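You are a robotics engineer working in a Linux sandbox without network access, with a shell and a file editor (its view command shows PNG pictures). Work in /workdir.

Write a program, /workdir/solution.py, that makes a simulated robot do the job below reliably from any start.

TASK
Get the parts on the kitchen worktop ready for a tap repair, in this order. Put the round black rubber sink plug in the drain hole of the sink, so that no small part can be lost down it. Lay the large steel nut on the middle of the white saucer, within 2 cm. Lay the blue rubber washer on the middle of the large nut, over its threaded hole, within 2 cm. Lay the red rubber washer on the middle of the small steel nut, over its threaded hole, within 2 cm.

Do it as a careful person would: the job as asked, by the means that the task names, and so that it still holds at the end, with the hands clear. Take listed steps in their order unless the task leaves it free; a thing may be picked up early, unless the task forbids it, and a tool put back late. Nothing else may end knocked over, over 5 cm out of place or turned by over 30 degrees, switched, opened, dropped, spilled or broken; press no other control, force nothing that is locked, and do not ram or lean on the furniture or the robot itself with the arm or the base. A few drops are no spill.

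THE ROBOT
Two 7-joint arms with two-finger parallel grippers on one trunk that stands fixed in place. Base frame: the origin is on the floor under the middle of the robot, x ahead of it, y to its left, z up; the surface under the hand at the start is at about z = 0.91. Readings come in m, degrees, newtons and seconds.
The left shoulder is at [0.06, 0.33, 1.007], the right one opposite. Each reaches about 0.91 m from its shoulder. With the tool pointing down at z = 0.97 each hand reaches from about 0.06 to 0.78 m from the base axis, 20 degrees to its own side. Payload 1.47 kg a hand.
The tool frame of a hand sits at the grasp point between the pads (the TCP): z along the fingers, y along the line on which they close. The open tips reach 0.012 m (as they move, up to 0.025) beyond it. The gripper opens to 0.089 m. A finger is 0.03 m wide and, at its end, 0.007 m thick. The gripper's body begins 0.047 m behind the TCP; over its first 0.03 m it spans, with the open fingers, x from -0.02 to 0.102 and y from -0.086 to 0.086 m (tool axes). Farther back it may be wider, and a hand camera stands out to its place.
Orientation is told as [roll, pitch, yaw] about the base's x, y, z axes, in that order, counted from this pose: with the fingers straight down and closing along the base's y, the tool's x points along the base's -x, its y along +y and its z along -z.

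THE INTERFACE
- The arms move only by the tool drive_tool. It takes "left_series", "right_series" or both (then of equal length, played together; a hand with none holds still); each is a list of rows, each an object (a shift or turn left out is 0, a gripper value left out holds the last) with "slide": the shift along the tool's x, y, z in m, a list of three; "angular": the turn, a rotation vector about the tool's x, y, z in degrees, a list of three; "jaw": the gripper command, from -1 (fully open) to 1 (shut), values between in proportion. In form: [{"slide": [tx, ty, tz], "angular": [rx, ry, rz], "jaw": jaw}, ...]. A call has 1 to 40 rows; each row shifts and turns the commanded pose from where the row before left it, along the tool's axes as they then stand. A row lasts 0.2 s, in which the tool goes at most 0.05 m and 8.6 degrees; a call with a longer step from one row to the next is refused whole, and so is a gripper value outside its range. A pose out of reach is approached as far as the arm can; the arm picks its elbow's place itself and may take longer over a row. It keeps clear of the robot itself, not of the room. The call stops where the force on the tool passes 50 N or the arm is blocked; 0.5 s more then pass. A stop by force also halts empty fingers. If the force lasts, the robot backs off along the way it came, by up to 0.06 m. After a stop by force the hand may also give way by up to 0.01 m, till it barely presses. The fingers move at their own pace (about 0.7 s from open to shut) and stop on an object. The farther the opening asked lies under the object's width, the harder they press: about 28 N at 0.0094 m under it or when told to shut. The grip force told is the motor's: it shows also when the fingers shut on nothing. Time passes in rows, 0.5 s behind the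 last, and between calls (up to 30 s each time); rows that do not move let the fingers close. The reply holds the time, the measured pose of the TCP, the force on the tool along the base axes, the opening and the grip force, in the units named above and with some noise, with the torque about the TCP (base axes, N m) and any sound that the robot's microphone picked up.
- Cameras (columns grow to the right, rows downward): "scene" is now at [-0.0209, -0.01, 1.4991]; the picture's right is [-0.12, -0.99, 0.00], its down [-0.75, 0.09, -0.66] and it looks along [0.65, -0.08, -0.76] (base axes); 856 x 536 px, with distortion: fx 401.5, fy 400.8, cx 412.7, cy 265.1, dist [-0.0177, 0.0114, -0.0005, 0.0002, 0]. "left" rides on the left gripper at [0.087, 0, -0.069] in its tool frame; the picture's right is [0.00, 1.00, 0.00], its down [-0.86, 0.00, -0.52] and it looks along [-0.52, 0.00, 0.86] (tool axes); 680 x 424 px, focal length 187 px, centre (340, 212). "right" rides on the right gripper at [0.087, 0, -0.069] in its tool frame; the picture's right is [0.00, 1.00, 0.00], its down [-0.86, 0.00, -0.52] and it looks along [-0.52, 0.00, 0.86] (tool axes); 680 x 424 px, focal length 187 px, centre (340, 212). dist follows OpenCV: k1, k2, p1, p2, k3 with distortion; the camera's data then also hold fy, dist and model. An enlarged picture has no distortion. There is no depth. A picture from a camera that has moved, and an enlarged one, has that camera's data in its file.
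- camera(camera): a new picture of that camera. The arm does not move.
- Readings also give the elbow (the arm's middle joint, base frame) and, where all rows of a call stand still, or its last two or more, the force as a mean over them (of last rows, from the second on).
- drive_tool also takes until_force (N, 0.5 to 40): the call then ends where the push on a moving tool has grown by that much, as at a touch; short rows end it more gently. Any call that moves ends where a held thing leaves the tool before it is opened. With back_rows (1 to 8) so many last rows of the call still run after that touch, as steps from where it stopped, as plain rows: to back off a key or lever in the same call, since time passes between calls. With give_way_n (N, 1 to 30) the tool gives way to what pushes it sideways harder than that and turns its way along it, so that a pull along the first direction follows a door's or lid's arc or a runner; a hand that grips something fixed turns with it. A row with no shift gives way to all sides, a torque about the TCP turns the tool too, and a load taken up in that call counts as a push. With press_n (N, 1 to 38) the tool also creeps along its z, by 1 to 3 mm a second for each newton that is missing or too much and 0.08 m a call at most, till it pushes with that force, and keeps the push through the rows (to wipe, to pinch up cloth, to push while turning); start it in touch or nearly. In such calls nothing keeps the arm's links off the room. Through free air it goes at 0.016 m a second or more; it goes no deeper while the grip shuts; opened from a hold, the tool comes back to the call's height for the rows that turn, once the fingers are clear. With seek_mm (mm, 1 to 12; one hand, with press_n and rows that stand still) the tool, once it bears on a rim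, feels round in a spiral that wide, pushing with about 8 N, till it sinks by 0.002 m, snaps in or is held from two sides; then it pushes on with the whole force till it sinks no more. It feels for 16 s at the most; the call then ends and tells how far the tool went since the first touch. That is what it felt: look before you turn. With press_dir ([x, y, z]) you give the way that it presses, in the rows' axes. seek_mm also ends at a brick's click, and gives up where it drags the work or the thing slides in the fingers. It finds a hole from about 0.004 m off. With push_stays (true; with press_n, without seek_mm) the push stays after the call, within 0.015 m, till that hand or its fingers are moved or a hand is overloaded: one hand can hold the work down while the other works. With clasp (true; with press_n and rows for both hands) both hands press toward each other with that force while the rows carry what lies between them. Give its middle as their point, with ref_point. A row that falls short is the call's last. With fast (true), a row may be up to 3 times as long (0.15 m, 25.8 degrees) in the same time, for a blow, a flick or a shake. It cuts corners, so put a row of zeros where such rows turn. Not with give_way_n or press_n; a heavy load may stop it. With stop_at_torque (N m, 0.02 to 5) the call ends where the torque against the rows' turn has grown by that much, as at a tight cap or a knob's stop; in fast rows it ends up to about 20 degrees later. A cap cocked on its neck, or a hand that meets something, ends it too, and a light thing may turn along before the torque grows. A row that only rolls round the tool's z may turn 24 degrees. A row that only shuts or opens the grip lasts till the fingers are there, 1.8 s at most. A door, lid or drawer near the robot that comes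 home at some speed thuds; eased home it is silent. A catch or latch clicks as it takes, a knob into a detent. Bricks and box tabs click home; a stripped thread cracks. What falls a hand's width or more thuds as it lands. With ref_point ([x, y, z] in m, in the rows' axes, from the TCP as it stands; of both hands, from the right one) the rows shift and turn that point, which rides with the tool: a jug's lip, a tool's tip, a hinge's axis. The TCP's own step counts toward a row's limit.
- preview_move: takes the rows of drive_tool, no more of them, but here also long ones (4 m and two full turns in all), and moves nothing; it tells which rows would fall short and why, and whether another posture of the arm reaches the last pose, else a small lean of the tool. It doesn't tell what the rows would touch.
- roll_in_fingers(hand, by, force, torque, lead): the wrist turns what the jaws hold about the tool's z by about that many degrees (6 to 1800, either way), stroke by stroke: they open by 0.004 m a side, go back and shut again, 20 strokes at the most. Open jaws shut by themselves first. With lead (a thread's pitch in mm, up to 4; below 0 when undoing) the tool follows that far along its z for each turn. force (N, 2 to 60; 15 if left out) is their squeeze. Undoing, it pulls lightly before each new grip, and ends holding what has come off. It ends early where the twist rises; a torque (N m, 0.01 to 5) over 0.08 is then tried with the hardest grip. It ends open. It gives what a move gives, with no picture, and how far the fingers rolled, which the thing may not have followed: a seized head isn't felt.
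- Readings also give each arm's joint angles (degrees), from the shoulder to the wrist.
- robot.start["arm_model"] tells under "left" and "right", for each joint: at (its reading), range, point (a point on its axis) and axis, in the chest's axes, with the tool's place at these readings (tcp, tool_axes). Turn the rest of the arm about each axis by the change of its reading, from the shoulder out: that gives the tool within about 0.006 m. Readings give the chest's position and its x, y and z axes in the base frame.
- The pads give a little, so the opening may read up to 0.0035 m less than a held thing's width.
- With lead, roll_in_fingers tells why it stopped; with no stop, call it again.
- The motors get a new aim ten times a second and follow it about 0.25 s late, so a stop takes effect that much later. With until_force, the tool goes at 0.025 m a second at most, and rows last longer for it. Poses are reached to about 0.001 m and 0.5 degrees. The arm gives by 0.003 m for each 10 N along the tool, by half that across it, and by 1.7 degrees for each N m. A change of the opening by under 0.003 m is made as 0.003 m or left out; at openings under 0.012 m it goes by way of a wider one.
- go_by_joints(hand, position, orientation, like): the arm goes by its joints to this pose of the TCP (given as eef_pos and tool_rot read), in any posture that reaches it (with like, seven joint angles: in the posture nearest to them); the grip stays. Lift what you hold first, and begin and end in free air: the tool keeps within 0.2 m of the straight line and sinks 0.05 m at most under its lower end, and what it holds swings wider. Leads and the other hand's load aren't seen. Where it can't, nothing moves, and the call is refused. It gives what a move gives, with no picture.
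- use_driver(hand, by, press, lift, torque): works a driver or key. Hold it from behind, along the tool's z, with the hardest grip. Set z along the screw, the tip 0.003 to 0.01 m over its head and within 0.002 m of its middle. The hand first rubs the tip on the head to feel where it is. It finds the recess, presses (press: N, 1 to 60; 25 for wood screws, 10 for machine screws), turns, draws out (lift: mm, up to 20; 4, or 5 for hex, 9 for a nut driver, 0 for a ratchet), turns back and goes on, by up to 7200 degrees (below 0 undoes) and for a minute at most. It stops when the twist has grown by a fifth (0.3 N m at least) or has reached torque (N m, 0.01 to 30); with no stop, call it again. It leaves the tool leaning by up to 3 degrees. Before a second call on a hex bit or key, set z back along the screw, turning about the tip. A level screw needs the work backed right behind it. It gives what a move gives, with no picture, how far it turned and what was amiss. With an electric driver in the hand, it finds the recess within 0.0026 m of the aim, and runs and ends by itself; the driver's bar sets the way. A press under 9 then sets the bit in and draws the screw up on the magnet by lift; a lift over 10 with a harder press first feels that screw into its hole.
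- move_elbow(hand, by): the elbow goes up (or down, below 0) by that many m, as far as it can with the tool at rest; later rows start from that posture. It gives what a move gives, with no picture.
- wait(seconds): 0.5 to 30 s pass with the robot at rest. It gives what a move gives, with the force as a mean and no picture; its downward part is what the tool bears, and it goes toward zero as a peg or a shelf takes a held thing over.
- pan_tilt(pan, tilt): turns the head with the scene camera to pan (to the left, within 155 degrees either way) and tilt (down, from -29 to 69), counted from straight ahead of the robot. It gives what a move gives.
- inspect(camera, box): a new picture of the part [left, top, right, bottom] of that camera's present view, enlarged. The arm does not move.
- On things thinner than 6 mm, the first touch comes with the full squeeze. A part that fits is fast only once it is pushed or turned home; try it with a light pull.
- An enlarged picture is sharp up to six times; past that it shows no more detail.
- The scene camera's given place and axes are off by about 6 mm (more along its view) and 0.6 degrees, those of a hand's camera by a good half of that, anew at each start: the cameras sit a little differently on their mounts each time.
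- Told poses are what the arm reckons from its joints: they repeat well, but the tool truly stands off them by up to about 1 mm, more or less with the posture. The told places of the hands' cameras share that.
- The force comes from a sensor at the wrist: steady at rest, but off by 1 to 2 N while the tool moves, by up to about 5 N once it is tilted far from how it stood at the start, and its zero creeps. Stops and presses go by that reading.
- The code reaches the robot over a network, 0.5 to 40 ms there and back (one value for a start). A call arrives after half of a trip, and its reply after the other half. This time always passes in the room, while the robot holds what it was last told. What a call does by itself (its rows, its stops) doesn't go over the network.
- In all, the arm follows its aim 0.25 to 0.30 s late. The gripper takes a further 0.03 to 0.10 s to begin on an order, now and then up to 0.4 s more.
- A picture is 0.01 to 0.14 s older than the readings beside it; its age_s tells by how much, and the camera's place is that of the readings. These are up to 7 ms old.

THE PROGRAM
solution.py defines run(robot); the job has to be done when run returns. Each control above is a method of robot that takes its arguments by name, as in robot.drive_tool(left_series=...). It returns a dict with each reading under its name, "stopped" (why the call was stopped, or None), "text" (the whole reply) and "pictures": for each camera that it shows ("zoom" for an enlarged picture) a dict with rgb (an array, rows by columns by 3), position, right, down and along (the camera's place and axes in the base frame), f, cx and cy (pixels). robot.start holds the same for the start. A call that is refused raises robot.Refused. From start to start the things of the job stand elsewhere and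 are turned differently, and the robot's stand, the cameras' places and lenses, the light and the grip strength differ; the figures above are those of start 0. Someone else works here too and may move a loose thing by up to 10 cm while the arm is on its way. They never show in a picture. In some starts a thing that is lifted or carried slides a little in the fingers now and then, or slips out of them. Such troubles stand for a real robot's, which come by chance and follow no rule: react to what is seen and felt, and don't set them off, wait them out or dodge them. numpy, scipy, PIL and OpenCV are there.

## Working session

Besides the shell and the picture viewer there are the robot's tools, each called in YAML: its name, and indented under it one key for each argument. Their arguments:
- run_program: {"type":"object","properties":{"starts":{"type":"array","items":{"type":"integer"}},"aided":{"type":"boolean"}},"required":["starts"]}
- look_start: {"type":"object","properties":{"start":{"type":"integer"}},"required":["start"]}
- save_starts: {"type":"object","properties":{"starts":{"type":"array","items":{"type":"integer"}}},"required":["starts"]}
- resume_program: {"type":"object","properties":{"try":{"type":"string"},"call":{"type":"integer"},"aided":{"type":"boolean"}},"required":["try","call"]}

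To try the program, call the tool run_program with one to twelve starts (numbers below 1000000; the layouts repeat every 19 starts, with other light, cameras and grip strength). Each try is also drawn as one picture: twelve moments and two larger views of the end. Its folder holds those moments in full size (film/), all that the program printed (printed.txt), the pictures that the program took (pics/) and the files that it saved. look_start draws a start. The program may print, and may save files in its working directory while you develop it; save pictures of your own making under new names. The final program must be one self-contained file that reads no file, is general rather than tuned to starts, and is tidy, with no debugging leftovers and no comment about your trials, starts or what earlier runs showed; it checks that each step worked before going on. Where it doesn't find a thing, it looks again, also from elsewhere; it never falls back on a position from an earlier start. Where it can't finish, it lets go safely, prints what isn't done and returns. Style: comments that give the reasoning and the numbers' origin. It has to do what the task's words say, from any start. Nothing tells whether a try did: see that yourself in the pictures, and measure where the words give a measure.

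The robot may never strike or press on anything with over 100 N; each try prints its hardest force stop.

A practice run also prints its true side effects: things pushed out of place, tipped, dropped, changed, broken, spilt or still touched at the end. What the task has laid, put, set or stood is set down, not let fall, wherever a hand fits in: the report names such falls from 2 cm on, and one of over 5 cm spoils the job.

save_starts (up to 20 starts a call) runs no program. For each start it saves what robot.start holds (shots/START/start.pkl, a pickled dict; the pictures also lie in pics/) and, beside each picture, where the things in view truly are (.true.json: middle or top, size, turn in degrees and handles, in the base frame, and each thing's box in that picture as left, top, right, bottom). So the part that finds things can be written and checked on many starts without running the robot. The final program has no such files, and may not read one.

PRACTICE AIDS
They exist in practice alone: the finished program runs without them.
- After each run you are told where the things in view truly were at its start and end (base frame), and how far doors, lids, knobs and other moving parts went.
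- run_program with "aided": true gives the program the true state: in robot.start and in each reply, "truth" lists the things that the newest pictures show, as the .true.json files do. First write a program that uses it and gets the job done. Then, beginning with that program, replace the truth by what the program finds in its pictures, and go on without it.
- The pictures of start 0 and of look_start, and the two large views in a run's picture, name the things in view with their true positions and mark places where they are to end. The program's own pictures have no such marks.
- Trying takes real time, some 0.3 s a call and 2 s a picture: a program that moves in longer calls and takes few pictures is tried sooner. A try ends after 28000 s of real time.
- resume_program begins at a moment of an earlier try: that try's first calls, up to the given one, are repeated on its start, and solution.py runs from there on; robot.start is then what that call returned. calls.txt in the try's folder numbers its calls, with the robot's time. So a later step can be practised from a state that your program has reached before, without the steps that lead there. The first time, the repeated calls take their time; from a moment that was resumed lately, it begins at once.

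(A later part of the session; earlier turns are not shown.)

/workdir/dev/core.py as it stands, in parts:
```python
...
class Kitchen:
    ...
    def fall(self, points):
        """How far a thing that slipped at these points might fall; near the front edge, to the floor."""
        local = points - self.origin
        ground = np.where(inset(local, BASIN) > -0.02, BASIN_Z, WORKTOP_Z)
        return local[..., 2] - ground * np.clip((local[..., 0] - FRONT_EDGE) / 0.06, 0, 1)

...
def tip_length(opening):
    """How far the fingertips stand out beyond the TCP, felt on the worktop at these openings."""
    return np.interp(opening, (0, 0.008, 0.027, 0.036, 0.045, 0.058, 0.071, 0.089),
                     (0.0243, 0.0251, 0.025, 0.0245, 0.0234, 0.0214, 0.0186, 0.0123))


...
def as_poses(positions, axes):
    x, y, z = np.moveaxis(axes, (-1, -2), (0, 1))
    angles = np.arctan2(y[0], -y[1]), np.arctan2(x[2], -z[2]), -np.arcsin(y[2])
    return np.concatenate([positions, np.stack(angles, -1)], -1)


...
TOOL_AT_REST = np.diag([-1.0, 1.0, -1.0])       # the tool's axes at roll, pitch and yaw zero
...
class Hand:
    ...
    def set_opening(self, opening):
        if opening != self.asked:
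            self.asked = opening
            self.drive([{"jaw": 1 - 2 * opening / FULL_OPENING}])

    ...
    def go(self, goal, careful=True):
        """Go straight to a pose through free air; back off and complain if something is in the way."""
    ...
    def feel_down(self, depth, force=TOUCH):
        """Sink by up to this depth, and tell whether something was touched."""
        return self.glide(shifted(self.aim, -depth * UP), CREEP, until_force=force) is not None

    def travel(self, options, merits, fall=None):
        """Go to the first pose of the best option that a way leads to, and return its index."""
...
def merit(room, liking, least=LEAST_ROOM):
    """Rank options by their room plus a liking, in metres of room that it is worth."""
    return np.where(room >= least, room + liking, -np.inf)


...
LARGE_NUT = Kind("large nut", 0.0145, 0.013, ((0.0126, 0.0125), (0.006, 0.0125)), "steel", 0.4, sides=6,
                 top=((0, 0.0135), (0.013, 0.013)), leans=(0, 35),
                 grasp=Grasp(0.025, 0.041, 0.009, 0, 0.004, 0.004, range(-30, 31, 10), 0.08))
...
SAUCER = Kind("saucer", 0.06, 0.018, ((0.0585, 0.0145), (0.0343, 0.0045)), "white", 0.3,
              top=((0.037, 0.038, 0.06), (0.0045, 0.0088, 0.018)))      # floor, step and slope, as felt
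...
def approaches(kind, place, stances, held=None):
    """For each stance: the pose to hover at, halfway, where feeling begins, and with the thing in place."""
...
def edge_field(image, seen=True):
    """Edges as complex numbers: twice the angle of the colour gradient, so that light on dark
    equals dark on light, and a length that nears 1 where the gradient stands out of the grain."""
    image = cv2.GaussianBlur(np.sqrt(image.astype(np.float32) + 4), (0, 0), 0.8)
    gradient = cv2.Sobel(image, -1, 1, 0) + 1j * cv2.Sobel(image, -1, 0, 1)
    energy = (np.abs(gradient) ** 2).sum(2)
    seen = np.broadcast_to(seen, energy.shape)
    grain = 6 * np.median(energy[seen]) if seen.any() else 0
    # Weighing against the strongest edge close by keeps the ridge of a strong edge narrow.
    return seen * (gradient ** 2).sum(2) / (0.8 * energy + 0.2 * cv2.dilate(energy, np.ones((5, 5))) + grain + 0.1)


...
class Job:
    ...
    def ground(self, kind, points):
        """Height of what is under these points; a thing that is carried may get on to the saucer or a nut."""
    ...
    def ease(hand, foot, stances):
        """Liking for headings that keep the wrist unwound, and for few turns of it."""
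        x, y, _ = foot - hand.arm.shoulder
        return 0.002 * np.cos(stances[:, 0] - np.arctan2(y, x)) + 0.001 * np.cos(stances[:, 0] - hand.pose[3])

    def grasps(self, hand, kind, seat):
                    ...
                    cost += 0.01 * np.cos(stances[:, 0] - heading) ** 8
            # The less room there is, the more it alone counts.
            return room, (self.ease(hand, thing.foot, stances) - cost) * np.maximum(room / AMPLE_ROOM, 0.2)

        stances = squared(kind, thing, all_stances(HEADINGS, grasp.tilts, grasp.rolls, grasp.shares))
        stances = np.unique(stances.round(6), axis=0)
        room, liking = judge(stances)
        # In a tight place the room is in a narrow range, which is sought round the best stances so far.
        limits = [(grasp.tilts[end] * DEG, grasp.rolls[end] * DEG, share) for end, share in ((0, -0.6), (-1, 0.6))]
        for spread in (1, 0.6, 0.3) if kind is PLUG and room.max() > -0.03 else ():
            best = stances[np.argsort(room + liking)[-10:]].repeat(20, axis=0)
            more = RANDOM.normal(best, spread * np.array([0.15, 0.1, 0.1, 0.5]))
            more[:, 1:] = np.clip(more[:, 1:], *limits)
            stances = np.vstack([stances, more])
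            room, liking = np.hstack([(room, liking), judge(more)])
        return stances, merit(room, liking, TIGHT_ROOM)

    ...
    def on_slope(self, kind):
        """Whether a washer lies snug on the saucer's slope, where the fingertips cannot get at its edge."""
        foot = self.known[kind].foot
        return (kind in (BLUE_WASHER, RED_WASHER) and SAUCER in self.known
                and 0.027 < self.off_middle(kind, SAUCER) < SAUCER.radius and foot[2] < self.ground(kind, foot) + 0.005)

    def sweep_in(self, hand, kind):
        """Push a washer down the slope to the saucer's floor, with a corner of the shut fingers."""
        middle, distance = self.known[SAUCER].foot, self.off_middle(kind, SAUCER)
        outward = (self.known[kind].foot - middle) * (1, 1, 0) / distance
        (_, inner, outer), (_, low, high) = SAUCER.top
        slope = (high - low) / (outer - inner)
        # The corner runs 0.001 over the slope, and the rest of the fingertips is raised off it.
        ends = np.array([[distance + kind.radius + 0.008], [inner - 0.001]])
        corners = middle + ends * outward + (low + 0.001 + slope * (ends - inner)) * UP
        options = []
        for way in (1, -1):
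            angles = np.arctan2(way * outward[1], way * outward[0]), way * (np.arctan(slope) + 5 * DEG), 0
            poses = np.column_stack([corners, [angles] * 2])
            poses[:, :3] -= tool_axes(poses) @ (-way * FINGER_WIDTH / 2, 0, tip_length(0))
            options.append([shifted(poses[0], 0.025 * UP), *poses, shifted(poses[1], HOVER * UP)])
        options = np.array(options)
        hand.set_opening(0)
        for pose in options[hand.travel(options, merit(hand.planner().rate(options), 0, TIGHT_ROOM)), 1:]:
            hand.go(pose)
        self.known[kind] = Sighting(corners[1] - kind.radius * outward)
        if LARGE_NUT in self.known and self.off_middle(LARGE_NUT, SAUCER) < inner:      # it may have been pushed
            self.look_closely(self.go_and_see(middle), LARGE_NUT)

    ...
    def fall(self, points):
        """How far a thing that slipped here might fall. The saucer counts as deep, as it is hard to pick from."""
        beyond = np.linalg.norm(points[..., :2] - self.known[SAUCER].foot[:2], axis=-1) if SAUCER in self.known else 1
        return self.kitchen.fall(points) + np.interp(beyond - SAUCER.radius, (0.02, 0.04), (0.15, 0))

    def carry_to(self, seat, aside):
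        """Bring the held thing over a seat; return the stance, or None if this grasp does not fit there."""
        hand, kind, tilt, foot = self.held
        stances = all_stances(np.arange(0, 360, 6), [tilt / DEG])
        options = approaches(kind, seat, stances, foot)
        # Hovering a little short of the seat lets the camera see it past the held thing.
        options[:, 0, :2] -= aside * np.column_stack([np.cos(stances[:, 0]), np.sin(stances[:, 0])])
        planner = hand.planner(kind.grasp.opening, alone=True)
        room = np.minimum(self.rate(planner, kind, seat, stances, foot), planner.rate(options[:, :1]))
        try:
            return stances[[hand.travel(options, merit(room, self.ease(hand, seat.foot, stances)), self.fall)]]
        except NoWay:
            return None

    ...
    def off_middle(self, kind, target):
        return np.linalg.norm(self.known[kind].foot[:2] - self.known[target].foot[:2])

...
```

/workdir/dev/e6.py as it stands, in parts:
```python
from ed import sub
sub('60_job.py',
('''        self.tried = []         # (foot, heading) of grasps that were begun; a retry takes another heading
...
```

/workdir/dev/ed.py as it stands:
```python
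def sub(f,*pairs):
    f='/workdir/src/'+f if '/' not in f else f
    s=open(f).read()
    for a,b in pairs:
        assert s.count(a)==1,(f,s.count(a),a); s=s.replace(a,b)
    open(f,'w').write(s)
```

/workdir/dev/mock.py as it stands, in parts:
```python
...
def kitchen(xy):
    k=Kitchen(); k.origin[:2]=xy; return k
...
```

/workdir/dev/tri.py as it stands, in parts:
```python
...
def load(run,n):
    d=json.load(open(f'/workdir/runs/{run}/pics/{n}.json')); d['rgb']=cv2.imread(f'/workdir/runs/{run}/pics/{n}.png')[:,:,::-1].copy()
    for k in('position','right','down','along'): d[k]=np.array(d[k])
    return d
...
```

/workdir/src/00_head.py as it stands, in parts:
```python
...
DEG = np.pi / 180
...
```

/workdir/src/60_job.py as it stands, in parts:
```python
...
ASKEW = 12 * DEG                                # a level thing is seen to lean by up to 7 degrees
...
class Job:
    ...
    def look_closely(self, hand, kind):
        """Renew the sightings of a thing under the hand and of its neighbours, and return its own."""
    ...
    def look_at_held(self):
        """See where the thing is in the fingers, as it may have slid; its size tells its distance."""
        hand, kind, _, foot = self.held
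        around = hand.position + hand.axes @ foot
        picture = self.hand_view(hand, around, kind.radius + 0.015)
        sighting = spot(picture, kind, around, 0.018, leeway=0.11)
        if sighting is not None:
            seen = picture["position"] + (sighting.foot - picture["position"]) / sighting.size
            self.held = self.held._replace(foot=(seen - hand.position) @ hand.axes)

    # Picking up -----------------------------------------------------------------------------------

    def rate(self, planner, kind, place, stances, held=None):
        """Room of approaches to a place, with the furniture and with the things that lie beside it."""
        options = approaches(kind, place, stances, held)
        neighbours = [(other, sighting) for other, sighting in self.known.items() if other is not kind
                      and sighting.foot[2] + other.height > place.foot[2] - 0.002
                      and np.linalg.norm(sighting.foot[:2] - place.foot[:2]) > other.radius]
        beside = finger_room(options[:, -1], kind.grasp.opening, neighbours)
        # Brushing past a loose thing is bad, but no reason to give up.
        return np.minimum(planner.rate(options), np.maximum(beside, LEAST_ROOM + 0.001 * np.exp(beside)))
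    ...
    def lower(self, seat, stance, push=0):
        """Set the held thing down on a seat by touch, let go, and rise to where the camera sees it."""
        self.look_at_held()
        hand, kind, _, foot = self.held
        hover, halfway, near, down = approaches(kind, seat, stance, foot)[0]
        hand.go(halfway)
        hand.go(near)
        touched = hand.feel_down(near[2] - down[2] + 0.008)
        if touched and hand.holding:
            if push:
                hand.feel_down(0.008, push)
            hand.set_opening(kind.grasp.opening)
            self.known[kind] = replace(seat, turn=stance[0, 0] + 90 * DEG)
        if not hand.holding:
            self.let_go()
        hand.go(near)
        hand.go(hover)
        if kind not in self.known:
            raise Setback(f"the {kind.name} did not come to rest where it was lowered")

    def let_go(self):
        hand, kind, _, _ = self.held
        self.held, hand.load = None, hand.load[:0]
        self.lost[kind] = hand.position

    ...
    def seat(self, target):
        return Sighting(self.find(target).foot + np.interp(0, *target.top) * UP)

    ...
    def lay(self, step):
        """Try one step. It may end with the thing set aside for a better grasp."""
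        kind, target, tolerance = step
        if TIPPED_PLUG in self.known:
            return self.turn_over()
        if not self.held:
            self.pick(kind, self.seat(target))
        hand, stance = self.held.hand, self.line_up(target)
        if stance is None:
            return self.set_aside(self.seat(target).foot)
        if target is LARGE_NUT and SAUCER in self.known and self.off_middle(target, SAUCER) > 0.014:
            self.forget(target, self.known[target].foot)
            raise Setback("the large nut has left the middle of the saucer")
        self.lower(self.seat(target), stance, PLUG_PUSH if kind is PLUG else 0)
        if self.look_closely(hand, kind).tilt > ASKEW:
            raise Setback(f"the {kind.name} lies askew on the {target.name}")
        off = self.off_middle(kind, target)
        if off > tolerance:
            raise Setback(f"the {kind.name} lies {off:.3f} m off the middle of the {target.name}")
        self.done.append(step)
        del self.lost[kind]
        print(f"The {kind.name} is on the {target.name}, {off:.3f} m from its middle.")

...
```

```bash
cd /workdir/dev && python3 events.py "0" 2>&1 | grep -v "^..._start2[0-9][0-9] .*grip [1-9][0-9]" | cut -c1-170 | tail -60; ls ../runs | tr '\n' ' '
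```

```text
s/010_start5 45 MOVED sink plug [0.009 0.011 0.   ] hand dist before/after 0.041 0.030 grip 21.9
/012_start18 122 MOVED hose washer [0.017 0.056 0.   ] hand dist before/after 0.065 0.029 grip 0.0
014_start190 89 MOVED hose washer [-0.061 -0.025  0.   ] hand dist before/after 0.065 0.029 grip 0.0
014_start190 106 SLIP hose washer after 1.9 s (call began 0.8) at [ 0.335 -0.585  0.96 ] -> [0.335, -0.586, 0.911] tilt 0
014_start194 70 SLIP trap washer after 3.9 s (call began 2.8) at [0.519 0.031 0.981] -> [0.522, 0.065, 0.912] tilt 0
014_start196 32 SLIP sink plug after 23.9 s (call began 22.5) at [0.423 0.258 0.984] -> [0.406, 0.343, 0.791] tilt 32
014_start197 43 MOVED saucer [ 0.076 -0.031  0.   ] hand dist before/after 0.185 0.125 grip 0.0
014_start198 115 SLIP hose washer after 3.9 s (call began 2.7) at [ 0.297 -0.502  0.978] -> [0.289, -0.55, 0.911] tilt 0
014_start199 14 MOVED sink plug [-0.055  0.082  0.   ] hand dist before/after 0.115 0.064 grip 0.1
015_start200 26 SLIP sink plug after 7.2 s (call began 5.7) at [0.481 0.102 0.987] -> [0.507, 0.045, 0.925] tilt 0
015_start200 139 SLIP hose washer after 4.4 s (call began 2.8) at [ 0.363 -0.141  0.977] -> [0.342, -0.184, 0.911] tilt 0
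015_start203 66 MOVED m sixteen nut [-0.03  -0.052  0.   ] hand dist before/after 0.428 0.063 grip 0.0
015_start203 68 MOVED m sixteen nut [-0.005 -0.008  0.   ] hand dist before/after 0.086 0.086 grip 0.1
015_start203 107 SLIP trap washer after 3.7 s (call began 2.7) at [ 0.467 -0.412  0.983] -> [0.473, -0.365, 0.911] tilt 0
016_start205 78 MOVED m sixteen nut [-0.079 -0.032  0.   ] hand dist before/after 0.065 0.028 grip 0.0
018_start207 66 MOVED m sixteen nut [-0.047  0.017  0.   ] hand dist before/after 0.359 0.063 grip 0.0
018_start207 67 MOVED m sixteen nut [-0.012  0.005  0.   ] hand dist before/after 0.083 0.083 grip 0.1
018_start207 68 MOVED m sixteen nut [-0.007  0.003  0.   ] hand dist before/after 0.092 0.092 grip 0.1
018_start207 156 SLIP trap washer after 0.7 s (call began 0.0) at [ 0.523 -0.479  0.958] -> [0.528, -0.47, 0.925] tilt 31
018_start207 229 MOVED m sixteen nut [-0.007  0.002  0.   ] hand dist before/after 0.051 0.060 grip 0.4
Traceback (most recent call last):
  File "/workdir/dev/events.py", line 17, in <module>
    k=min((k for k in N if k in old),key=lambda k:np.linalg.norm(np.array(old[k]['centre'])-pst[h+'_eef_pos']))
ValueError: min() iterable argument is empty
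002_start0 003_start4 004_start4 005_start14 006_start14 007_start6 008_start14 009_start14 010_start5 011_start18 012_start18 013_start18 014_start190 014_start191 014_start192 014_start193 014_start194 014_start195 014_start196 014_start197 014_start198 014_start199 015_start200 015_start201 015_start202 015_start203 016_start204 016_start205 017_start205 018_start206 018_start207 019_start208 019_start209 019_start219 019_start220 019_start221 019_start222 019_start223 019_start224 022_start230 022_start235 023_start17 024_start223 025_start224 026_start230 026_start235 027_start231 027_start232 027_start234 028_start232 028_start234 029_start232 029_start236 029_start237 
```

```bash
cd /workdir/dev && cat > x.py <<'EOF'
from data import *
import collections
S=collections.defaultdict(list)
for d in sorted(glob.glob('/workdir/runs/01[5-9]*/log.pkl')+glob.glob('/workdir/runs/02*/log.pkl')):
    P=pickle.load(open(d,'rb')); L=P['log']; Q=P.get('queries',[])
    for i,(n,a,r) in enumerate(L):
        h='left' if 'left_series' in a else 'right'
        if n=='drive_tool' and a.get('until_force')==2.5 and len(a[h+'_series'])>=8 and L[i-1][0]=='drive_tool':
            q=[q for q in Q if q[0]==i-3]
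            if not q: continue
            b=L[i-1][2]; A=Rotation.from_euler('xyz',r[h+'_tool_rot'],degrees=True).as_matrix()@TOOL_AT_REST
            tip=np.array(r[h+'_eef_pos'])+A[:,2]*tip_length(r[h+'_width'])
            after=[x for x in Q if x[0] in(i+4,i+5) and x[1]==q[0][1] and x[5]]
            S[q[0][1]].append((d[14:26],i,round(1000*(r[h+'_eef_pos'][2]-b[h+'_eef_pos'][2]+.016),1),round(tip[2],4),round(as_poses(tip,A)[4]/DEG),q[0][5] and round(float(q[0][5][2]),3),bool(r['stopped']),after and round(float(after[0][5][2]),3)))
for k in S:
    print(k)
    for x in S[k]: print('  ',*x)
EOF
python3 x.py | cut -c1-80 | awk '{printf "%s%s", $0, (NR%2?" |":"\n")}'
```

```text
sink plug |   018_start206 30 -6.2 0.7856 44 0.961 True 0.987
   018_start207 31 0.5 0.7876 34 None True 1.0 |   019_start209 29 3.7 0.7958 45 None True 0.987
   019_start219 31 -0.0 0.7808 28 None True 0.987 |   019_start220 62 1.7 0.9353 -30 None True []
   019_start220 84 -6.8 0.7785 15 0.948 True 1.0 |   019_start221 58 11.4 0.7876 8 None True 0.987
   019_start222 54 4.0 0.7928 25 None True 0.987 |   019_start223 30 0.4 0.7755 -5 None True 1.0
   019_start224 30 0.6 0.7817 30 None True 0.987 |   027_start231 100 0.3 0.9315 56 None True []
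   027_start231 222 -0.3 0.7777 15 None True 0.987 |   028_start232 241 0.5 0.7753 5 None True 0.987
   028_start234 129 0.3 0.7746 0 None True 1.0 |   029_start236 205 -0.3 0.9322 57 0.987 True []
   029_start236 227 2.8 0.7781 5 None True 0.987 |   029_start237 145 -0.4 0.777 9 None True 1.0
large nut |   018_start206 99 4.7 0.9232 0 1.0 True 1.013
   018_start207 123 1.7 0.9247 10 0.987 True 1.013 |   019_start209 81 0.2 0.9181 0 1.0 True 1.0
   019_start219 68 1.2 0.919 0 1.013 True 1.013 |   019_start220 114 -1.5 0.9185 0 0.987 True 0.987
   019_start221 100 1.3 0.9187 0 1.013 True 1.013 |   019_start222 82 0.6 0.9176 0 1.013 True 1.0
   019_start223 67 1.2 0.9181 0 1.013 True 1.013 |   019_start224 59 2.5 0.9181 0 1.026 True 1.013
   022_start230 44 0.3 0.921 0 0.974 True 1.0 |   022_start235 40 -0.1 0.9183 0 1.0 True 1.0
   026_start230 40 -0.5 0.9184 0 1.0 True 1.0 |   026_start235 40 1.4 0.9184 0 1.013 True 1.013
   026_start235 185 0.8 0.9224 -10 1.0 True 1.013 |blue washer
   019_start219 90 1.6 0.928 0 1.013 True 1.013 |   019_start220 139 -0.2 0.9277 0 0.987 True 1.0
   019_start221 135 2.1 0.9281 0 1.013 True 1.013 |   019_start222 104 0.2 0.9263 0 1.013 True 1.0
   019_start223 104 1.3 0.9269 0 1.026 True 1.013 |   019_start224 98 1.4 0.9273 0 1.013 True 1.013
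   026_start235 210 1.1 0.9279 0 1.013 True 1.026 |red washer
   019_start219 112 -1.2 0.9178 0 0.987 True 1.0 |   019_start220 163 -2.6 0.9176 0 0.974 True 1.0
   019_start221 157 0.4 0.9183 0 1.0 True 1.013 |   019_start222 126 0.9 0.9178 0 1.013 True 0.987
   019_start223 126 -1.9 0.9178 0 0.987 True 1.0 |   019_start224 127 -0.0 0.9169 0 1.013 True 1.0
tipped plug |   027_start231 178 3.8 0.9302 -40 None True []
   028_start232 201 -0.1 0.9244 -40 None True 0.961 |   028_start232 220 -2.3 0.9245 -40 None True []
   028_start234 60 -0.2 0.922 -40 None True [] |   028_start234 105 2.5 0.9309 -40 None True []
   029_start237 122 -0.1 0.9259 -40 None True [] |
```

```bash
cd /workdir/dev && python3 - <<'EOF'
from ed import sub
sub('60_job.py',
("""        self.look_at_held()
        hand, kind, _, foot = self.held
        hover, halfway, near, down = approaches(kind, seat, stance, foot)[0]
        hand.go(halfway)
        hand.go(near)
        touched = hand.feel_down(near[2] - down[2] + 0.008)
        if touched and hand.holding:
            if push:
                hand.feel_down(0.008, push)
            hand.set_opening(kind.grasp.opening)
            self.known[kind] = replace(seat, turn=stance[0, 0] + 90 * DEG)
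        if not hand.holding:
            self.let_go()
""","""        hand, kind, _, foot = self.held
        supposed = approaches(kind, seat, stance, foot)[0, -1]
        self.look_at_held()
        hover, halfway, near, down = approaches(kind, seat, stance, self.held.foot)[0]
        hand.go(halfway)
        hand.go(near)
        # Feeling ends short of the worktop, 0.008 lower, in case the small nut has just been moved away.
        touched = hand.feel_down(near[2] - min(down[2], supposed[2]) + 0.005)
        if touched and hand.holding:
            if push:
                hand.feel_down(0.008, push)
            hand.set_opening(kind.grasp.opening)
            self.known[kind] = replace(seat, turn=stance[0, 0] + 90 * DEG)
        if hand.holding:                        # it may sit higher than it seemed, so the next try goes deeper
            self.held = self.held._replace(foot=(seat.foot - hand.position) @ hand.axes)
        else:
            self.let_go()
"""),
("""        if self.look_closely(hand, kind).tilt > ASKEW:
""","""        if target is SAUCER:                    # the other targets are now hidden, but were felt
            self.look_closely(hand, target)
        if self.look_closely(hand, kind).tilt > ASKEW:
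"""))
EOF
python3 build.py && awk 'length>110{print FILENAME": "FNR": "length}' ../src/*.py; OMP_NUM_THREADS=1 timeout 550 python3 stress.py 0 12 2>&1 | tail -30
```

```text
../src/50_vision.py: 43: 115
../src/60_job.py: 274: 115
../src/60_job.py: 347: 120
../src/60_job.py: 369: 113
../src/60_job.py: 386: 114
../src/60_job.py: 387: 118
../src/60_job.py: 400: 111
../src/60_job.py: 436: 111
0 0  t 136 pics 34 cpu 7 room 0.031 [] 
1 1  t 154 pics 44 cpu 7 room 0.019 [] 
2 2  t 155 pics 43 cpu 7 room 0.012 [] 
3 3  t 144 pics 32 cpu 6 room 0.033 [] 
4 4  t 182 pics 27 cpu 8 room 0.019 [] 
5 5  t 155 pics 32 cpu 7 room 0.018 [] 
6 6  t 139 pics 29 cpu 6 room 0.023 [] 
7 7  t 151 pics 28 cpu 6 room 0.029 [] 
8 8  t 163 pics 48 cpu 7 room 0.019 [] 
9 9  t 142 pics 49 cpu 7 room 0.025 [] 
10 10  t 147 pics 32 cpu 6 room 0.017 [] 
11 11  t 183 pics 44 cpu 8 room 0.009 [] 
```

```bash
cd /workdir/dev && python3 - <<'EOF'
from ed import sub
sub('50_vision.py',
("""    return seen * (gradient ** 2).sum(2) / (0.8 * energy + 0.2 * cv2.dilate(energy, np.ones((5, 5))) + grain + 0.1)
""","""    scale = 0.8 * energy + 0.2 * cv2.dilate(energy, np.ones((5, 5))) + grain + 0.1
    return seen * (gradient ** 2).sum(2) / scale
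"""))
sub('60_job.py',
("""        limits = [(grasp.tilts[end] * DEG, grasp.rolls[end] * DEG, share) for end, share in ((0, -0.6), (-1, 0.6))]
""","""        limits = [(end(grasp.tilts) * DEG, end(grasp.rolls) * DEG, end(-0.6, 0.6)) for end in (min, max)]
"""),
("""                and 0.027 < self.off_middle(kind, SAUCER) < SAUCER.radius and foot[2] < self.ground(kind, foot) + 0.005)
""","""                and 0.027 < self.off_middle(kind, SAUCER) < SAUCER.radius       # too far out for its floor
                and foot[2] < self.ground(kind, foot) + 0.005)                  # and not propped on the nut
"""),
("""        if LARGE_NUT in self.known and self.off_middle(LARGE_NUT, SAUCER) < inner:      # it may have been pushed
""","""        if LARGE_NUT in self.known and self.off_middle(LARGE_NUT, SAUCER) < inner:      # it gets pushed too
"""),
("""        \"\"\"How far a thing that slipped here might fall. The saucer counts as deep, as it is hard to pick from.\"\"\"
        beyond = np.linalg.norm(points[..., :2] - self.known[SAUCER].foot[:2], axis=-1) if SAUCER in self.known else 1
        return self.kitchen.fall(points) + np.interp(beyond - SAUCER.radius, (0.02, 0.04), (0.15, 0))
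""","""        \"\"\"How far a thing might fall from these points. The saucer, hard to pick from, counts as deep.\"\"\"
        depth = self.kitchen.fall(points)
        if SAUCER in self.known:
            distance = np.linalg.norm(points[..., :2] - self.known[SAUCER].foot[:2], axis=-1)
            depth += np.interp(distance - SAUCER.radius, (0.02, 0.04), (0.15, 0))
        return depth
"""),
("""        try:
            return stances[[hand.travel(options, merit(room, self.ease(hand, seat.foot, stances)), self.fall)]]
""","""        merits = merit(room, self.ease(hand, seat.foot, stances))
        try:
            return stances[[hand.travel(options, merits, self.fall)]]
"""),
("# it may sit higher than it seemed, so the next try goes deeper","# it may sit higher than it seemed: feel deeper next time"))
EOF
python3 build.py log check verb && awk 'length>110{print FILENAME": "FNR": "length}' ../src/*.py; OMP_NUM_THREADS=1 python3 mock.py 18; cat verb.py; python3 -m pyflakes core.py 2>&1 | head
```

```text
== start 18 plug [ 0.186 -0.305  0.145]
The sink plug is on the drain, 0.000 m from its middle.
The large nut is on the saucer, 0.000 m from its middle.
The blue washer is on the large nut, 0.000 m from its middle.
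The red washer is on the small nut, 0.000 m from its middle.
   calls 108 pics 36 robot t 238 cpu 17 min room 0.0088 (19, 'left', 1, array([ 0.21 , -0.42 ,  1.061]))
_travel = Hand.travel
def _tr(self, options, merits, fall=None):
    i = _travel(self, options, merits, fall); o = options[i][0]
    print('  #%d' % len(self.robot.log), self.name[0], (o[:3] - self.kitchen.origin).round(3), np.degrees(o[3:]).round(), 'm %.3f' % merits[i], file=open('verb.txt', 'a'))
    return i
Hand.travel = _tr
python3.13: No module named pyflakes
```

run_program:
  starts: [246,247,248,249,250,251,252,253,254,255,256,258]

```text
start 246: the program ran to its end; ended at 259 s after 162 calls; force stops 0; side effects: none; picture: runs/030_start246/film.png
truly, at the start (base frame, m): sink plug middle [0.711, 0.64, 0.925], turned 126.0 degrees; sink outlet top [0.525, 0.945, 0.767], turned -90.0 degrees; m sixteen nut middle [0.369, 0.414, 0.916], turned 80.0 degrees; saucer middle [0.553, 0.377, 0.919], turned 63.0 degrees; trap washer middle [0.443, 0.339, 0.911], turned 31.0 degrees; hose washer middle [0.469, 0.097, 0.911], turned 93.0 degrees; m ten nut middle [0.54, 0.106, 0.914], turned 86.0 degrees; kettle lid middle [0.661, -0.039, 1.136], turned to -0.0 degrees (shut 0.0, open 82.0); key tag middle [0.412, 0.19, 0.911], turned 0.0 degrees; tap lever middle [0.623, 0.626, 1.064], turned to -0.0 degrees (shut 0.0, open 28.0); kettle switch middle [0.58, -0.107, 0.948], turned to 0.0 degrees (shut 0.0, open 14.0); dishwasher start key middle [0.248, 0.285, 0.815], slid to -0.0 (shut 0.0, open 0.003); kettle middle [0.666, -0.064, 1.03], turned -78.0 degrees; dish cloth middle [0.608, 0.705, 0.997], its own corners [[0.633, 0.67, 0.944], [0.598, 0.756, 0.957],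 [0.579, 0.751, 0.958], [0.611, 0.664, 0.945]], 20% lying open; kettle base middle [0.66, -0.035, 0.921], turned -78.0 degrees; cutlery drawer middle [0.448, -0.14, 0.797], slid to 0.0 (shut 0.0, open 0.42)
truly, at the end (base frame, m): sink plug middle [0.523, 0.945, 0.78], turned 173.0 degrees; sink outlet top [0.525, 0.945, 0.767], turned -90.0 degrees; m sixteen nut middle [0.553, 0.377, 0.921], turned 96.0 degrees; saucer middle [0.553, 0.377, 0.919], turned 63.0 degrees; trap washer middle [0.551, 0.377, 0.929], turned 38.0 degrees; hose washer middle [0.54, 0.106, 0.919], turned 109.0 degrees; m ten nut middle [0.54, 0.106, 0.914], turned 86.0 degrees; dishwasher start key middle [0.248, 0.285, 0.815], slid to -0.0 (shut 0.0, open 0.003); cutlery drawer middle [0.448, -0.14, 0.797], slid to 0.0 (shut 0.0, open 0.42); key tag middle [0.412, 0.19, 0.911], turned 0.0 degrees; kettle switch middle [0.58, -0.107, 0.948], turned to 0.0 degrees (shut 0.0, open 14.0); tap lever middle [0.623, 0.626, 1.064], turned to -0.0 degrees (shut 0.0, open 28.0); dish cloth middle [0.608, 0.705, 0.997], its own corners [[0.633, 0.67, 0.944], [0.598, 0.756, 0.957], [0.579, 0.751, 0.958], [0.611, 0.664, 0.945]], 20% lying open
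truly, parts that move: kettle lid turns from 0 (shut) to 82 (open) degrees: -0 at the start, -0 to -0 on the way, -0 at the end; tap lever turns from 0 (shut) to 28 (open) degrees: -0 at the start, -0 to -0 on the way, -0 at the end; kettle switch turns from 0 (shut) to 14 (open) degrees: 0 at the start, 0 to 0 on the way, 0 at the end; dishwasher start key slides from 0 (shut) to 3 (open) mm: -0 at the start, -0 to -0 on the way, -0 at the end; cutlery drawer slides from 0 (shut) to 420 (open) mm: 0 at the start, 0 to 0 on the way, 0 at the end; dishwasher door turns from 0 (shut) to 89 (open) degrees: 0 at the start, 0 to 0 on the way, 0 at the end; portion drawer slides from 0 (shut) to 420 (open) mm: 0 at the start, 0 to 0 on the way, 0 at the end
The sink plug is on the drain, 0.001 m from its middle.
The large nut is on the saucer, 0.000 m from its middle.
The blue washer is on the large nut, 0.002 m from its middle.
The red washer is on the small nut, 0.001 m from its middle.
cpu 50 wall 347

start 247: the program ran to its end; ended at 220 s after 151 calls; force stops 0; side effects: none; picture: runs/030_start247/film.png
truly, at the start (base frame, m): sink plug middle [0.564, -0.01, 0.925], turned -97.0 degrees; sink outlet top [0.525, 0.295, 0.767], turned -90.0 degrees; m sixteen nut middle [0.287, -0.306, 0.916], turned -129.0 degrees; saucer middle [0.538, -0.404, 0.919], turned -86.0 degrees; trap washer middle [0.287, -0.482, 0.911], turned -51.0 degrees; hose washer middle [0.396, -0.56, 0.911], turned -19.0 degrees; m ten nut middle [0.335, -0.345, 0.914], turned -28.0 degrees; tap lever middle [0.623, -0.024, 1.064], turned to -0.0 degrees (shut 0.0, open 28.0); dish cloth middle [0.608, 0.055, 0.997], its own corners [[0.633, 0.02, 0.944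], [0.598, 0.106, 0.957], [0.579, 0.101, 0.958], [0.611, 0.014, 0.945]], 20% lying open; key tag middle [0.32, -0.536, 0.911], turned 0.0 degrees; dishwasher start key middle [0.248, -0.365, 0.815], slid to -0.0 (shut 0.0, open 0.003); kettle lid middle [0.661, -0.689, 1.136], turned to -0.0 degrees (shut 0.0, open 82.0)
truly, at the end (base frame, m): sink plug middle [0.525, 0.293, 0.78], turned -41.0 degrees; sink outlet top [0.525, 0.295, 0.767], turned -90.0 degrees; m sixteen nut middle [0.539, -0.404, 0.921], turned -155.0 degrees; saucer middle [0.538, -0.404, 0.919], turned -86.0 degrees; trap washer middle [0.54, -0.404, 0.929], turned -23.0 degrees; hose washer middle [0.335, -0.345, 0.919], turned 5.0 degrees; m ten nut middle [0.335, -0.345, 0.914], turned -28.0 degrees; key tag middle [0.32, -0.536, 0.911], turned 0.0 degrees; dishwasher start key middle [0.248, -0.365, 0.815], slid to -0.0 (shut 0.0, open 0.003); sponge middle [0.582, 0.55, 0.926]; checked hand towel middle [-0.107, 0.571, 1.023], its own corners [[-0.212, 0.555, 0.654], [-0.053, 0.545, 0.656], [-0.125, 0.52, 1.222], [-0.098, 0.599, 1.219]], 5% lying open; cutlery drawer middle [0.448, -0.79, 0.797], slid to 0.0 (shut 0.0, open 0.42); kettle switch middle [0.58, -0.757, 0.948], turned to 0.0 degrees (shut 0.0, open 14.0); washing-up liquid bottle middle [0.715, 0.55, 1.04], turned -48.0 degrees
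truly, parts that move: tap lever turns from 0 (shut) to 28 (open) degrees: -0 at the start, -0 to -0 on the way, -0 at the end; dishwasher start key slides from 0 (shut) to 3 (open) mm: -0 at the start, -0 to -0 on the way, -0 at the end; kettle lid turns from 0 (shut) to 82 (open) degrees: -0 at the start, -0 to -0 on the way, -0 at the end; kettle switch turns from 0 (shut) to 14 (open) degrees: 0 at the start, 0 to 0 on the way, 0 at the end; cutlery drawer slides from 0 (shut) to 420 (open) mm: 0 at the start, 0 to 0 on the way, 0 at the end; soap pump slides from 0 (shut) to 13 (open) mm: -0 at the start, -0 to -0 on the way, -0 at the end; dishwasher door turns from 0 (shut) to 89 (open) degrees: 0 at the start, 0 to 0 on the way, 0 at the end; dishwasher quick key slides from 0 (shut) to 3 (open) mm: -0 at the start, -0 to -0 on the way, -0 at the end
The sink plug is on the drain, 0.003 m from its middle.
The large nut is on the saucer, 0.000 m from its middle.
The blue washer is on the large nut, 0.001 m from its middle.
The red washer is on the small nut, 0.001 m from its middle.
cpu 37 wall 300

start 248: the program ran to its end; ended at 219 s after 141 calls; force stops 0; side effects: none; picture: runs/030_start248/film.png
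truly, at the start (base frame, m): sink plug middle [0.602, -0.128, 0.925], turned 114.0 degrees; sink outlet top [0.525, 0.345, 0.767], turned -90.0 degrees; m sixteen nut middle [0.262, -0.445, 0.916], turned -7.0 degrees; saucer middle [0.413, -0.299, 0.919], turned 168.0 degrees; trap washer middle [0.287, -0.216, 0.911], turned 119.0 degrees; hose washer middle [0.469, -0.575, 0.911], turned 154.0 degrees; m ten nut middle [0.537, -0.444, 0.914], turned 151.0 degrees; key tag middle [0.32, -0.519, 0.911], turned 0.0 degrees; tap lever middle [0.623, 0.026, 1.064], turned to -0.0 degrees (shut 0.0, open 28.0); dish cloth middle [0.608, 0.105, 0.997], its own corners [[0.633, 0.07, 0.944], [0.598, 0.156, 0.957], [0.579, 0.151, 0.958], [0.611, 0.064, 0.945]], 20% lying open; kettle lid middle [0.661, -0.639, 1.136], turned to -0.0 degrees (shut 0.0, open 82.0); kettle middle [0.666, -0.664, 1.03], turned -78.0 degrees; kettle switch middle [0.58, -0.707, 0.948], turned to 0.0 degrees (shut 0.0, open 14.0); dishwasher start key middle [0.248, -0.315, 0.815], slid to -0.0 (shut 0.0, open 0.003); kettle base middle [0.66, -0.635, 0.921], turned -78.0 degrees; kettle cord middle [0.747, -0.266, 0.945]
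truly, at the end (base frame, m): sink plug middle [0.524, 0.343, 0.78], turned 135.0 degrees; sink outlet top [0.525, 0.345, 0.767], turned -90.0 degrees; m sixteen nut middle [0.413, -0.299, 0.921], turned -18.0 degrees; saucer middle [0.413, -0.299, 0.919], turned 168.0 degrees; trap washer middle [0.414, -0.299, 0.929], turned 112.0 degrees; hose washer middle [0.537, -0.444, 0.919], turned -175.0 degrees; m ten nut middle [0.537, -0.444, 0.914], turned 151.0 degrees; key tag middle [0.32, -0.519, 0.911], turned 0.0 degrees; sponge middle [0.582, 0.6, 0.926]; dishwasher start key middle [0.248, -0.315, 0.815], slid to -0.0 (shut 0.0, open 0.003); checked hand towel middle [-0.108, 0.621, 1.023], its own corners [[-0.215, 0.61, 0.655], [-0.053, 0.595, 0.656], [-0.126, 0.571, 1.222], [-0.098, 0.649, 1.219]], 5% lying open; kettle switch middle [0.58, -0.707, 0.948], turned to 0.0 degrees (shut 0.0, open 14.0); cutlery drawer middle [0.448, -0.74, 0.797], slid to 0.0 (shut 0.0, open 0.42); washing-up liquid bottle middle [0.715, 0.6, 1.04], turned -48.0 degrees
truly, parts that move: tap lever turns from 0 (shut) to 28 (open) degrees: -0 at the start, -0 to -0 on the way, -0 at the end; kettle lid turns from 0 (shut) to 82 (open) degrees: -0 at the start, -0 to -0 on the way, -0 at the end; kettle switch turns from 0 (shut) to 14 (open) degrees: 0 at the start, 0 to 0 on the way, 0 at the end; dishwasher start key slides from 0 (shut) to 3 (open) mm: -0 at the start, -0 to -0 on the way, -0 at the end; cutlery drawer slides from 0 (shut) to 420 (open) mm: 0 at the start, 0 to 0 on the way, 0 at the end; dishwasher rinse key slides from 0 (shut) to 3 (open) mm: -0 at the start, -0 to -0 on the way, -0 at the end; dishwasher quick key slides from 0 (shut) to 3 (open) mm: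 -0 at the start, -0 to -0 on the way, -0 at the end; portion drawer slides from 0 (shut) to 420 (open) mm: 0 at the start, 0 to 0 on the way, 0 at the end
The sink plug is on the drain, 0.002 m from its middle.
The large nut is on the saucer, 0.000 m from its middle.
The blue washer is on the large nut, 0.001 m from its middle.
The red washer is on the small nut, 0.000 m from its middle.
cpu 45 wall 286

start 249: the program ran to its end; ended at 224 s after 160 calls; force stops 0; side effects: none; picture: runs/030_start249/film.png
truly, at the start (base frame, m): sink outlet top [0.525, 0.345, 0.767], turned -90.0 degrees; m sixteen nut middle [0.373, -0.243, 0.916], turned 148.0 degrees; saucer middle [0.47, -0.392, 0.919], turned 152.0 degrees; trap washer middle [0.351, -0.359, 0.911], turned -56.0 degrees; hose washer middle [0.264, -0.225, 0.911], turned -105.0 degrees; m ten nut middle [0.441, -0.261, 0.914], turned 135.0 degrees; key tag middle [0.357, -0.41, 0.911], turned 0.0 degrees; tap lever middle [0.623, 0.026, 1.064], turned to -0.0 degrees (shut 0.0, open 28.0); dish cloth middle [0.608, 0.105, 0.997], its own corners [[0.633, 0.07, 0.944], [0.598, 0.156, 0.957], [0.579, 0.151, 0.958], [0.611, 0.064, 0.945]], 20% lying open; dishwasher start key middle [0.248, -0.315, 0.815], slid to -0.0 (shut 0.0, open 0.003); kettle cord middle [0.747, -0.266, 0.945]
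truly, at the end (base frame, m): sink outlet top [0.525, 0.345, 0.767], turned -90.0 degrees; m sixteen nut middle [0.47, -0.392, 0.921], turned 151.0 degrees; saucer middle [0.47, -0.392, 0.919], turned 152.0 degrees; trap washer middle [0.47, -0.391, 0.929], turned -21.0 degrees; hose washer middle [0.443, -0.261, 0.919], turned -100.0 degrees; m ten nut middle [0.441, -0.261, 0.914], turned 135.0 degrees; key tag middle [0.357, -0.41, 0.911], turned 0.0 degrees; dishwasher start key middle [0.248, -0.315, 0.815], slid to -0.0 (shut 0.0, open 0.003); sponge middle [0.582, 0.6, 0.926]; dishwasher rinse key middle [0.248, -0.226, 0.835], slid to -0.0 (shut 0.0, open 0.003); dishwasher quick key middle [0.248, -0.188, 0.835], slid to -0.0 (shut 0.0, open 0.003); cutlery drawer middle [0.448, -0.74, 0.797], slid to 0.0 (shut 0.0, open 0.42); checked hand towel middle [-0.108, 0.621, 1.023], its own corners [[-0.215, 0.61, 0.655], [-0.053, 0.595, 0.656], [-0.126, 0.571, 1.222], [-0.098, 0.649, 1.219]], 5% lying open; kettle switch middle [0.58, -0.707, 0.948], turned to 0.0 degrees (shut 0.0, open 14.0); washing-up liquid bottle middle [0.715, 0.6, 1.04], turned -48.0 degrees
truly, parts that move: tap lever turns from 0 (shut) to 28 (open) degrees: -0 at the start, -0 to -0 on the way, -0 at the end; dishwasher start key slides from 0 (shut) to 3 (open) mm: -0 at the start, -0 to -0 on the way, -0 at the end; kettle switch turns from 0 (shut) to 14 (open) degrees: 0 at the start, 0 to 0 on the way, 0 at the end; kettle lid turns from 0 (shut) to 82 (open) degrees: -0 at the start, -0 to -0 on the way, -0 at the end; cutlery drawer slides from 0 (shut) to 420 (open) mm: 0 at the start, 0 to 0 on the way, 0 at the end; dishwasher quick key slides from 0 (shut) to 3 (open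) mm: -0 at the start, -0 to -0 on the way, -0 at the end; dishwasher rinse key slides from 0 (shut) to 3 (open) mm: -0 at the start, -0 to -0 on the way, -0 at the end; soap pump slides from 0 (shut) to 13 (open) mm: -0 at the start, -0 to -0 on the way, -0 at the end
The sink plug is on the drain, 0.000 m from its middle.
The large nut is on the saucer, 0.000 m from its middle.
The blue washer is on the large nut, 0.000 m from its middle.
The red washer is on the small nut, 0.002 m from its middle.
cpu 42 wall 291

start 250: the program ran to its end; ended at 225 s after 137 calls; force stops 0; side effects: none; picture: runs/030_start250/film.png
truly, at the start (base frame, m): sink plug middle [0.52, 0.051, 0.925], turned -70.0 degrees; sink outlet top [0.525, 0.345, 0.767], turned -90.0 degrees; m sixteen nut middle [0.383, -0.463, 0.916], turned -160.0 degrees; saucer middle [0.53, -0.358, 0.919], turned -29.0 degrees; trap washer middle [0.294, -0.384, 0.911], turned -60.0 degrees; hose washer middle [0.364, -0.522, 0.911], turned 147.0 degrees; m ten nut middle [0.452, -0.61, 0.914], turned 119.0 degrees; key tag middle [0.32, -0.558, 0.911], turned 0.0 degrees; kettle lid middle [0.661, -0.639, 1.136], turned to -0.0 degrees (shut 0.0, open 82.0); tap lever middle [0.623, 0.026, 1.064], turned to -0.0 degrees (shut 0.0, open 28.0); kettle switch middle [0.58, -0.707, 0.948], turned to 0.0 degrees (shut 0.0, open 14.0); dish cloth middle [0.608, 0.105, 0.997], its own corners [[0.633, 0.07, 0.944], [0.598, 0.156, 0.957], [0.579, 0.151, 0.958], [0.611, 0.064, 0.945]], 20% lying open; kettle middle [0.666, -0.664, 1.03], turned -78.0 degrees; kettle base middle [0.66, -0.635, 0.921], turned -78.0 degrees; dishwasher start key middle [0.248, -0.315, 0.815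], slid to -0.0 (shut 0.0, open 0.003); cutlery drawer middle [0.448, -0.74, 0.797], slid to 0.0 (shut 0.0, open 0.42)
truly, at the end (base frame, m): sink plug middle [0.524, 0.346, 0.78], turned -15.0 degrees; sink outlet top [0.525, 0.345, 0.767], turned -90.0 degrees; m sixteen nut middle [0.531, -0.357, 0.921], turned -156.0 degrees; saucer middle [0.53, -0.358, 0.919], turned -29.0 degrees; trap washer middle [0.531, -0.356, 0.929], turned -50.0 degrees; hose washer middle [0.451, -0.61, 0.919], turned 139.0 degrees; m ten nut middle [0.452, -0.61, 0.914], turned 119.0 degrees; key tag middle [0.32, -0.558, 0.911], turned 0.0 degrees; tea towel middle [0.021, 0.615, 1.019], its own corners [[0.029, 0.648, 0.643], [0.017, 0.59, 0.647], [-0.019, 0.6, 1.242], [0.023, 0.649, 1.228]], 4% lying open; dishwasher start key middle [0.248, -0.315, 0.815], slid to -0.0 (shut 0.0, open 0.003); cutlery drawer middle [0.448, -0.74, 0.797], slid to 0.0 (shut 0.0, open 0.42); sponge middle [0.582, 0.6, 0.926]; kettle switch middle [0.58, -0.707, 0.948], turned to 0.0 degrees (shut 0.0, open 14.0)
truly, parts that move: kettle lid turns from 0 (shut) to 82 (open) degrees: -0 at the start, -0 to -0 on the way, -0 at the end; tap lever turns from 0 (shut) to 28 (open) degrees: -0 at the start, -0 to -0 on the way, -0 at the end; kettle switch turns from 0 (shut) to 14 (open) degrees: 0 at the start, 0 to 0 on the way, 0 at the end; dishwasher start key slides from 0 (shut) to 3 (open) mm: -0 at the start, -0 to -0 on the way, -0 at the end; cutlery drawer slides from 0 (shut) to 420 (open) mm: 0 at the start, 0 to 0 on the way, 0 at the end; portion drawer slides from 0 (shut) to 420 (open) mm: 0 at the start, 0 to 0 on the way, 0 at the end
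The sink plug is on the drain, 0.000 m from its middle.
The large nut is on the saucer, 0.001 m from its middle.
The blue washer is on the large nut, 0.001 m from its middle.
Setback: it slipped out of the fingers.
The red washer is on the small nut, 0.001 m from its middle.
cpu 43 wall 295

start 251: the program ran to its end; ended at 327 s after 192 calls; force stops 0; side effects: none; picture: runs/030_start251/film.png
truly, at the start (base frame, m): sink plug middle [0.707, 0.254, 0.925], turned 180.0 degrees; sink outlet top [0.525, 0.645, 0.767], turned -90.0 degrees; m sixteen nut middle [0.262, -0.026, 0.916], turned -92.0 degrees; saucer middle [0.524, -0.112, 0.919], turned 166.0 degrees; trap washer middle [0.526, 0.099, 0.911], turned -140.0 degrees; hose washer middle [0.26, 0.023, 0.911], turned 147.0 degrees; m ten nut middle [0.287, -0.171, 0.914], turned -23.0 degrees; key tag middle [0.32, -0.197, 0.911], turned 0.0 degrees; tap lever middle [0.623, 0.326, 1.064], turned to -0.0 degrees (shut 0.0, open 28.0); kettle lid middle [0.661, -0.339, 1.136], turned to -0.0 degrees (shut 0.0, open 82.0); dish cloth middle [0.608, 0.405, 0.997], its own corners [[0.633, 0.37, 0.944], [0.598, 0.456, 0.957], [0.579, 0.451, 0.958], [0.611, 0.364, 0.945]], 20% lying open; dishwasher start key middle [0.248, -0.015, 0.815], slid to -0.0 (shut 0.0, open 0.003); kettle middle [0.666, -0.364, 1.03], turned -78.0 degrees; kettle switch middle [0.58, -0.407, 0.948], turned to 0.0 degrees (shut 0.0, open 14.0); kettle base middle [0.66, -0.335, 0.921], turned -78.0 degrees; kettle cord middle [0.747, 0.034, 0.945]
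truly, at the end (base frame, m): sink plug middle [0.525, 0.643, 0.78], turned 171.0 degrees; sink outlet top [0.525, 0.645, 0.767], turned -90.0 degrees; m sixteen nut middle [0.525, -0.112, 0.921], turned -69.0 degrees; saucer middle [0.524, -0.112, 0.919], turned 166.0 degrees; trap washer middle [0.529, -0.111, 0.929], turned -75.0 degrees; hose washer middle [0.287, -0.171, 0.919], turned 161.0 degrees; m ten nut middle [0.288, -0.171, 0.914], turned -22.0 degrees; cutlery drawer middle [0.448, -0.44, 0.797], slid to 0.0 (shut 0.0, open 0.42); key tag middle [0.32, -0.197, 0.911], turned 0.0 degrees; dish cloth middle [0.608, 0.405, 0.997], its own corners [[0.633, 0.37, 0.944], [0.598, 0.456, 0.957], [0.579, 0.451, 0.958], [0.611, 0.364, 0.945]], 20% lying open; kettle switch middle [0.58, -0.407, 0.948], turned to 0.0 degrees (shut 0.0, open 14.0); tea towel middle [0.021, 0.915, 1.019], its own corners [[0.029, 0.948, 0.643], [0.017, 0.89, 0.647], [-0.019, 0.9, 1.242], [0.023, 0.949, 1.228]], 4% lying open; tap lever middle [0.623, 0.326, 1.064], turned to -0.0 degrees (shut 0.0, open 28.0)
truly, parts that move: tap lever turns from 0 (shut) to 28 (open) degrees: -0 at the start, -0 to -0 on the way, -0 at the end; kettle lid turns from 0 (shut) to 82 (open) degrees: -0 at the start, -0 to -0 on the way, -0 at the end; dishwasher start key slides from 0 (shut) to 3 (open) mm: -0 at the start, -0 to -0 on the way, -0 at the end; kettle switch turns from 0 (shut) to 14 (open) degrees: 0 at the start, 0 to 0 on the way, 0 at the end; cutlery drawer slides from 0 (shut) to 420 (open) mm: 0 at the start, 0 to 0 on the way, 0 at the end; portion drawer slides from 0 (shut) to 420 (open) mm: 0 at the start, 0 to 0 on the way, 0 at the end; dishwasher door turns from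 0 (shut) to 89 (open) degrees: 0 at the start, 0 to 0 on the way, 0 at the end; dishwasher rinse key slides from 0 (shut) to 3 (open) mm: -0 at the start, -0 to -0 on the way, -0 at the end
The sink plug is on the drain, 0.002 m from its middle.
The large nut is on the saucer, 0.000 m from its middle.
Setback: it slipped out of the fingers.
Setback: the left hand was stopped on its way.
The blue washer is on the large nut, 0.005 m from its middle.
Setback: it slipped out of the fingers.
Setback: the fingers missed the red washer.
The red washer is on the small nut, 0.002 m from its middle.
cpu 78 wall 406

start 252: the program ran to its end; ended at 215 s after 146 calls; force stops 0; side effects: none; picture: runs/030_start252/film.png
truly, at the start (base frame, m): sink plug middle [0.693, -0.082, 0.925], turned -66.0 degrees; sink outlet top [0.525, 0.345, 0.767], turned -90.0 degrees; m sixteen nut middle [0.298, -0.31, 0.916], turned 167.0 degrees; saucer middle [0.558, -0.339, 0.919], turned -119.0 degrees; trap washer middle [0.283, -0.432, 0.911], turned -11.0 degrees; hose washer middle [0.316, -0.501, 0.911], turned 100.0 degrees; m ten nut middle [0.412, -0.37, 0.914], turned -21.0 degrees; key tag middle [0.32, -0.447, 0.911], turned 0.0 degrees; sponge middle [0.582, 0.6, 0.926]; bottle cap middle [0.715, 0.6, 1.165], turned -48.0 degrees; washing-up liquid bottle middle [0.715, 0.6, 1.04], turned -48.0 degrees; soap pump middle [0.791, 0.555, 1.125], slid to -0.0 (shut 0.0, open 0.013); dishwasher start key middle [0.248, -0.315, 0.815], slid to -0.0 (shut 0.0, open 0.003); dish cloth middle [0.608, 0.105, 0.997], its own corners [[0.633, 0.07, 0.944], [0.598, 0.156, 0.957], [0.579, 0.151, 0.958], [0.611, 0.064, 0.945]], 20% lying open; hand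 soap bottle middle [0.798, 0.574, 1.001], turned -20.0 degrees; kettle lid middle [0.661, -0.639, 1.136], turned to -0.0 degrees (shut 0.0, open 82.0)
truly, at the end (base frame, m): sink plug middle [0.525, 0.347, 0.78], turned -38.0 degrees; sink outlet top [0.525, 0.345, 0.767], turned -90.0 degrees; m sixteen nut middle [0.558, -0.339, 0.921], turned 156.0 degrees; saucer middle [0.558, -0.339, 0.919], turned -119.0 degrees; trap washer middle [0.556, -0.34, 0.929], turned -10.0 degrees; hose washer middle [0.411, -0.37, 0.919], turned 146.0 degrees; m ten nut middle [0.412, -0.37, 0.914], turned -21.0 degrees; key tag middle [0.32, -0.447, 0.911], turned 0.0 degrees; dishwasher start key middle [0.248, -0.315, 0.815], slid to -0.0 (shut 0.0, open 0.003); sponge middle [0.582, 0.6, 0.926]; dishwasher rinse key middle [0.248, -0.226, 0.835], slid to -0.0 (shut 0.0, open 0.003); cutlery drawer middle [0.448, -0.74, 0.797], slid to 0.0 (shut 0.0, open 0.42); kettle switch middle [0.58, -0.707, 0.948], turned to 0.0 degrees (shut 0.0, open 14.0); washing-up liquid bottle middle [0.715, 0.6, 1.04], turned -48.0 degrees
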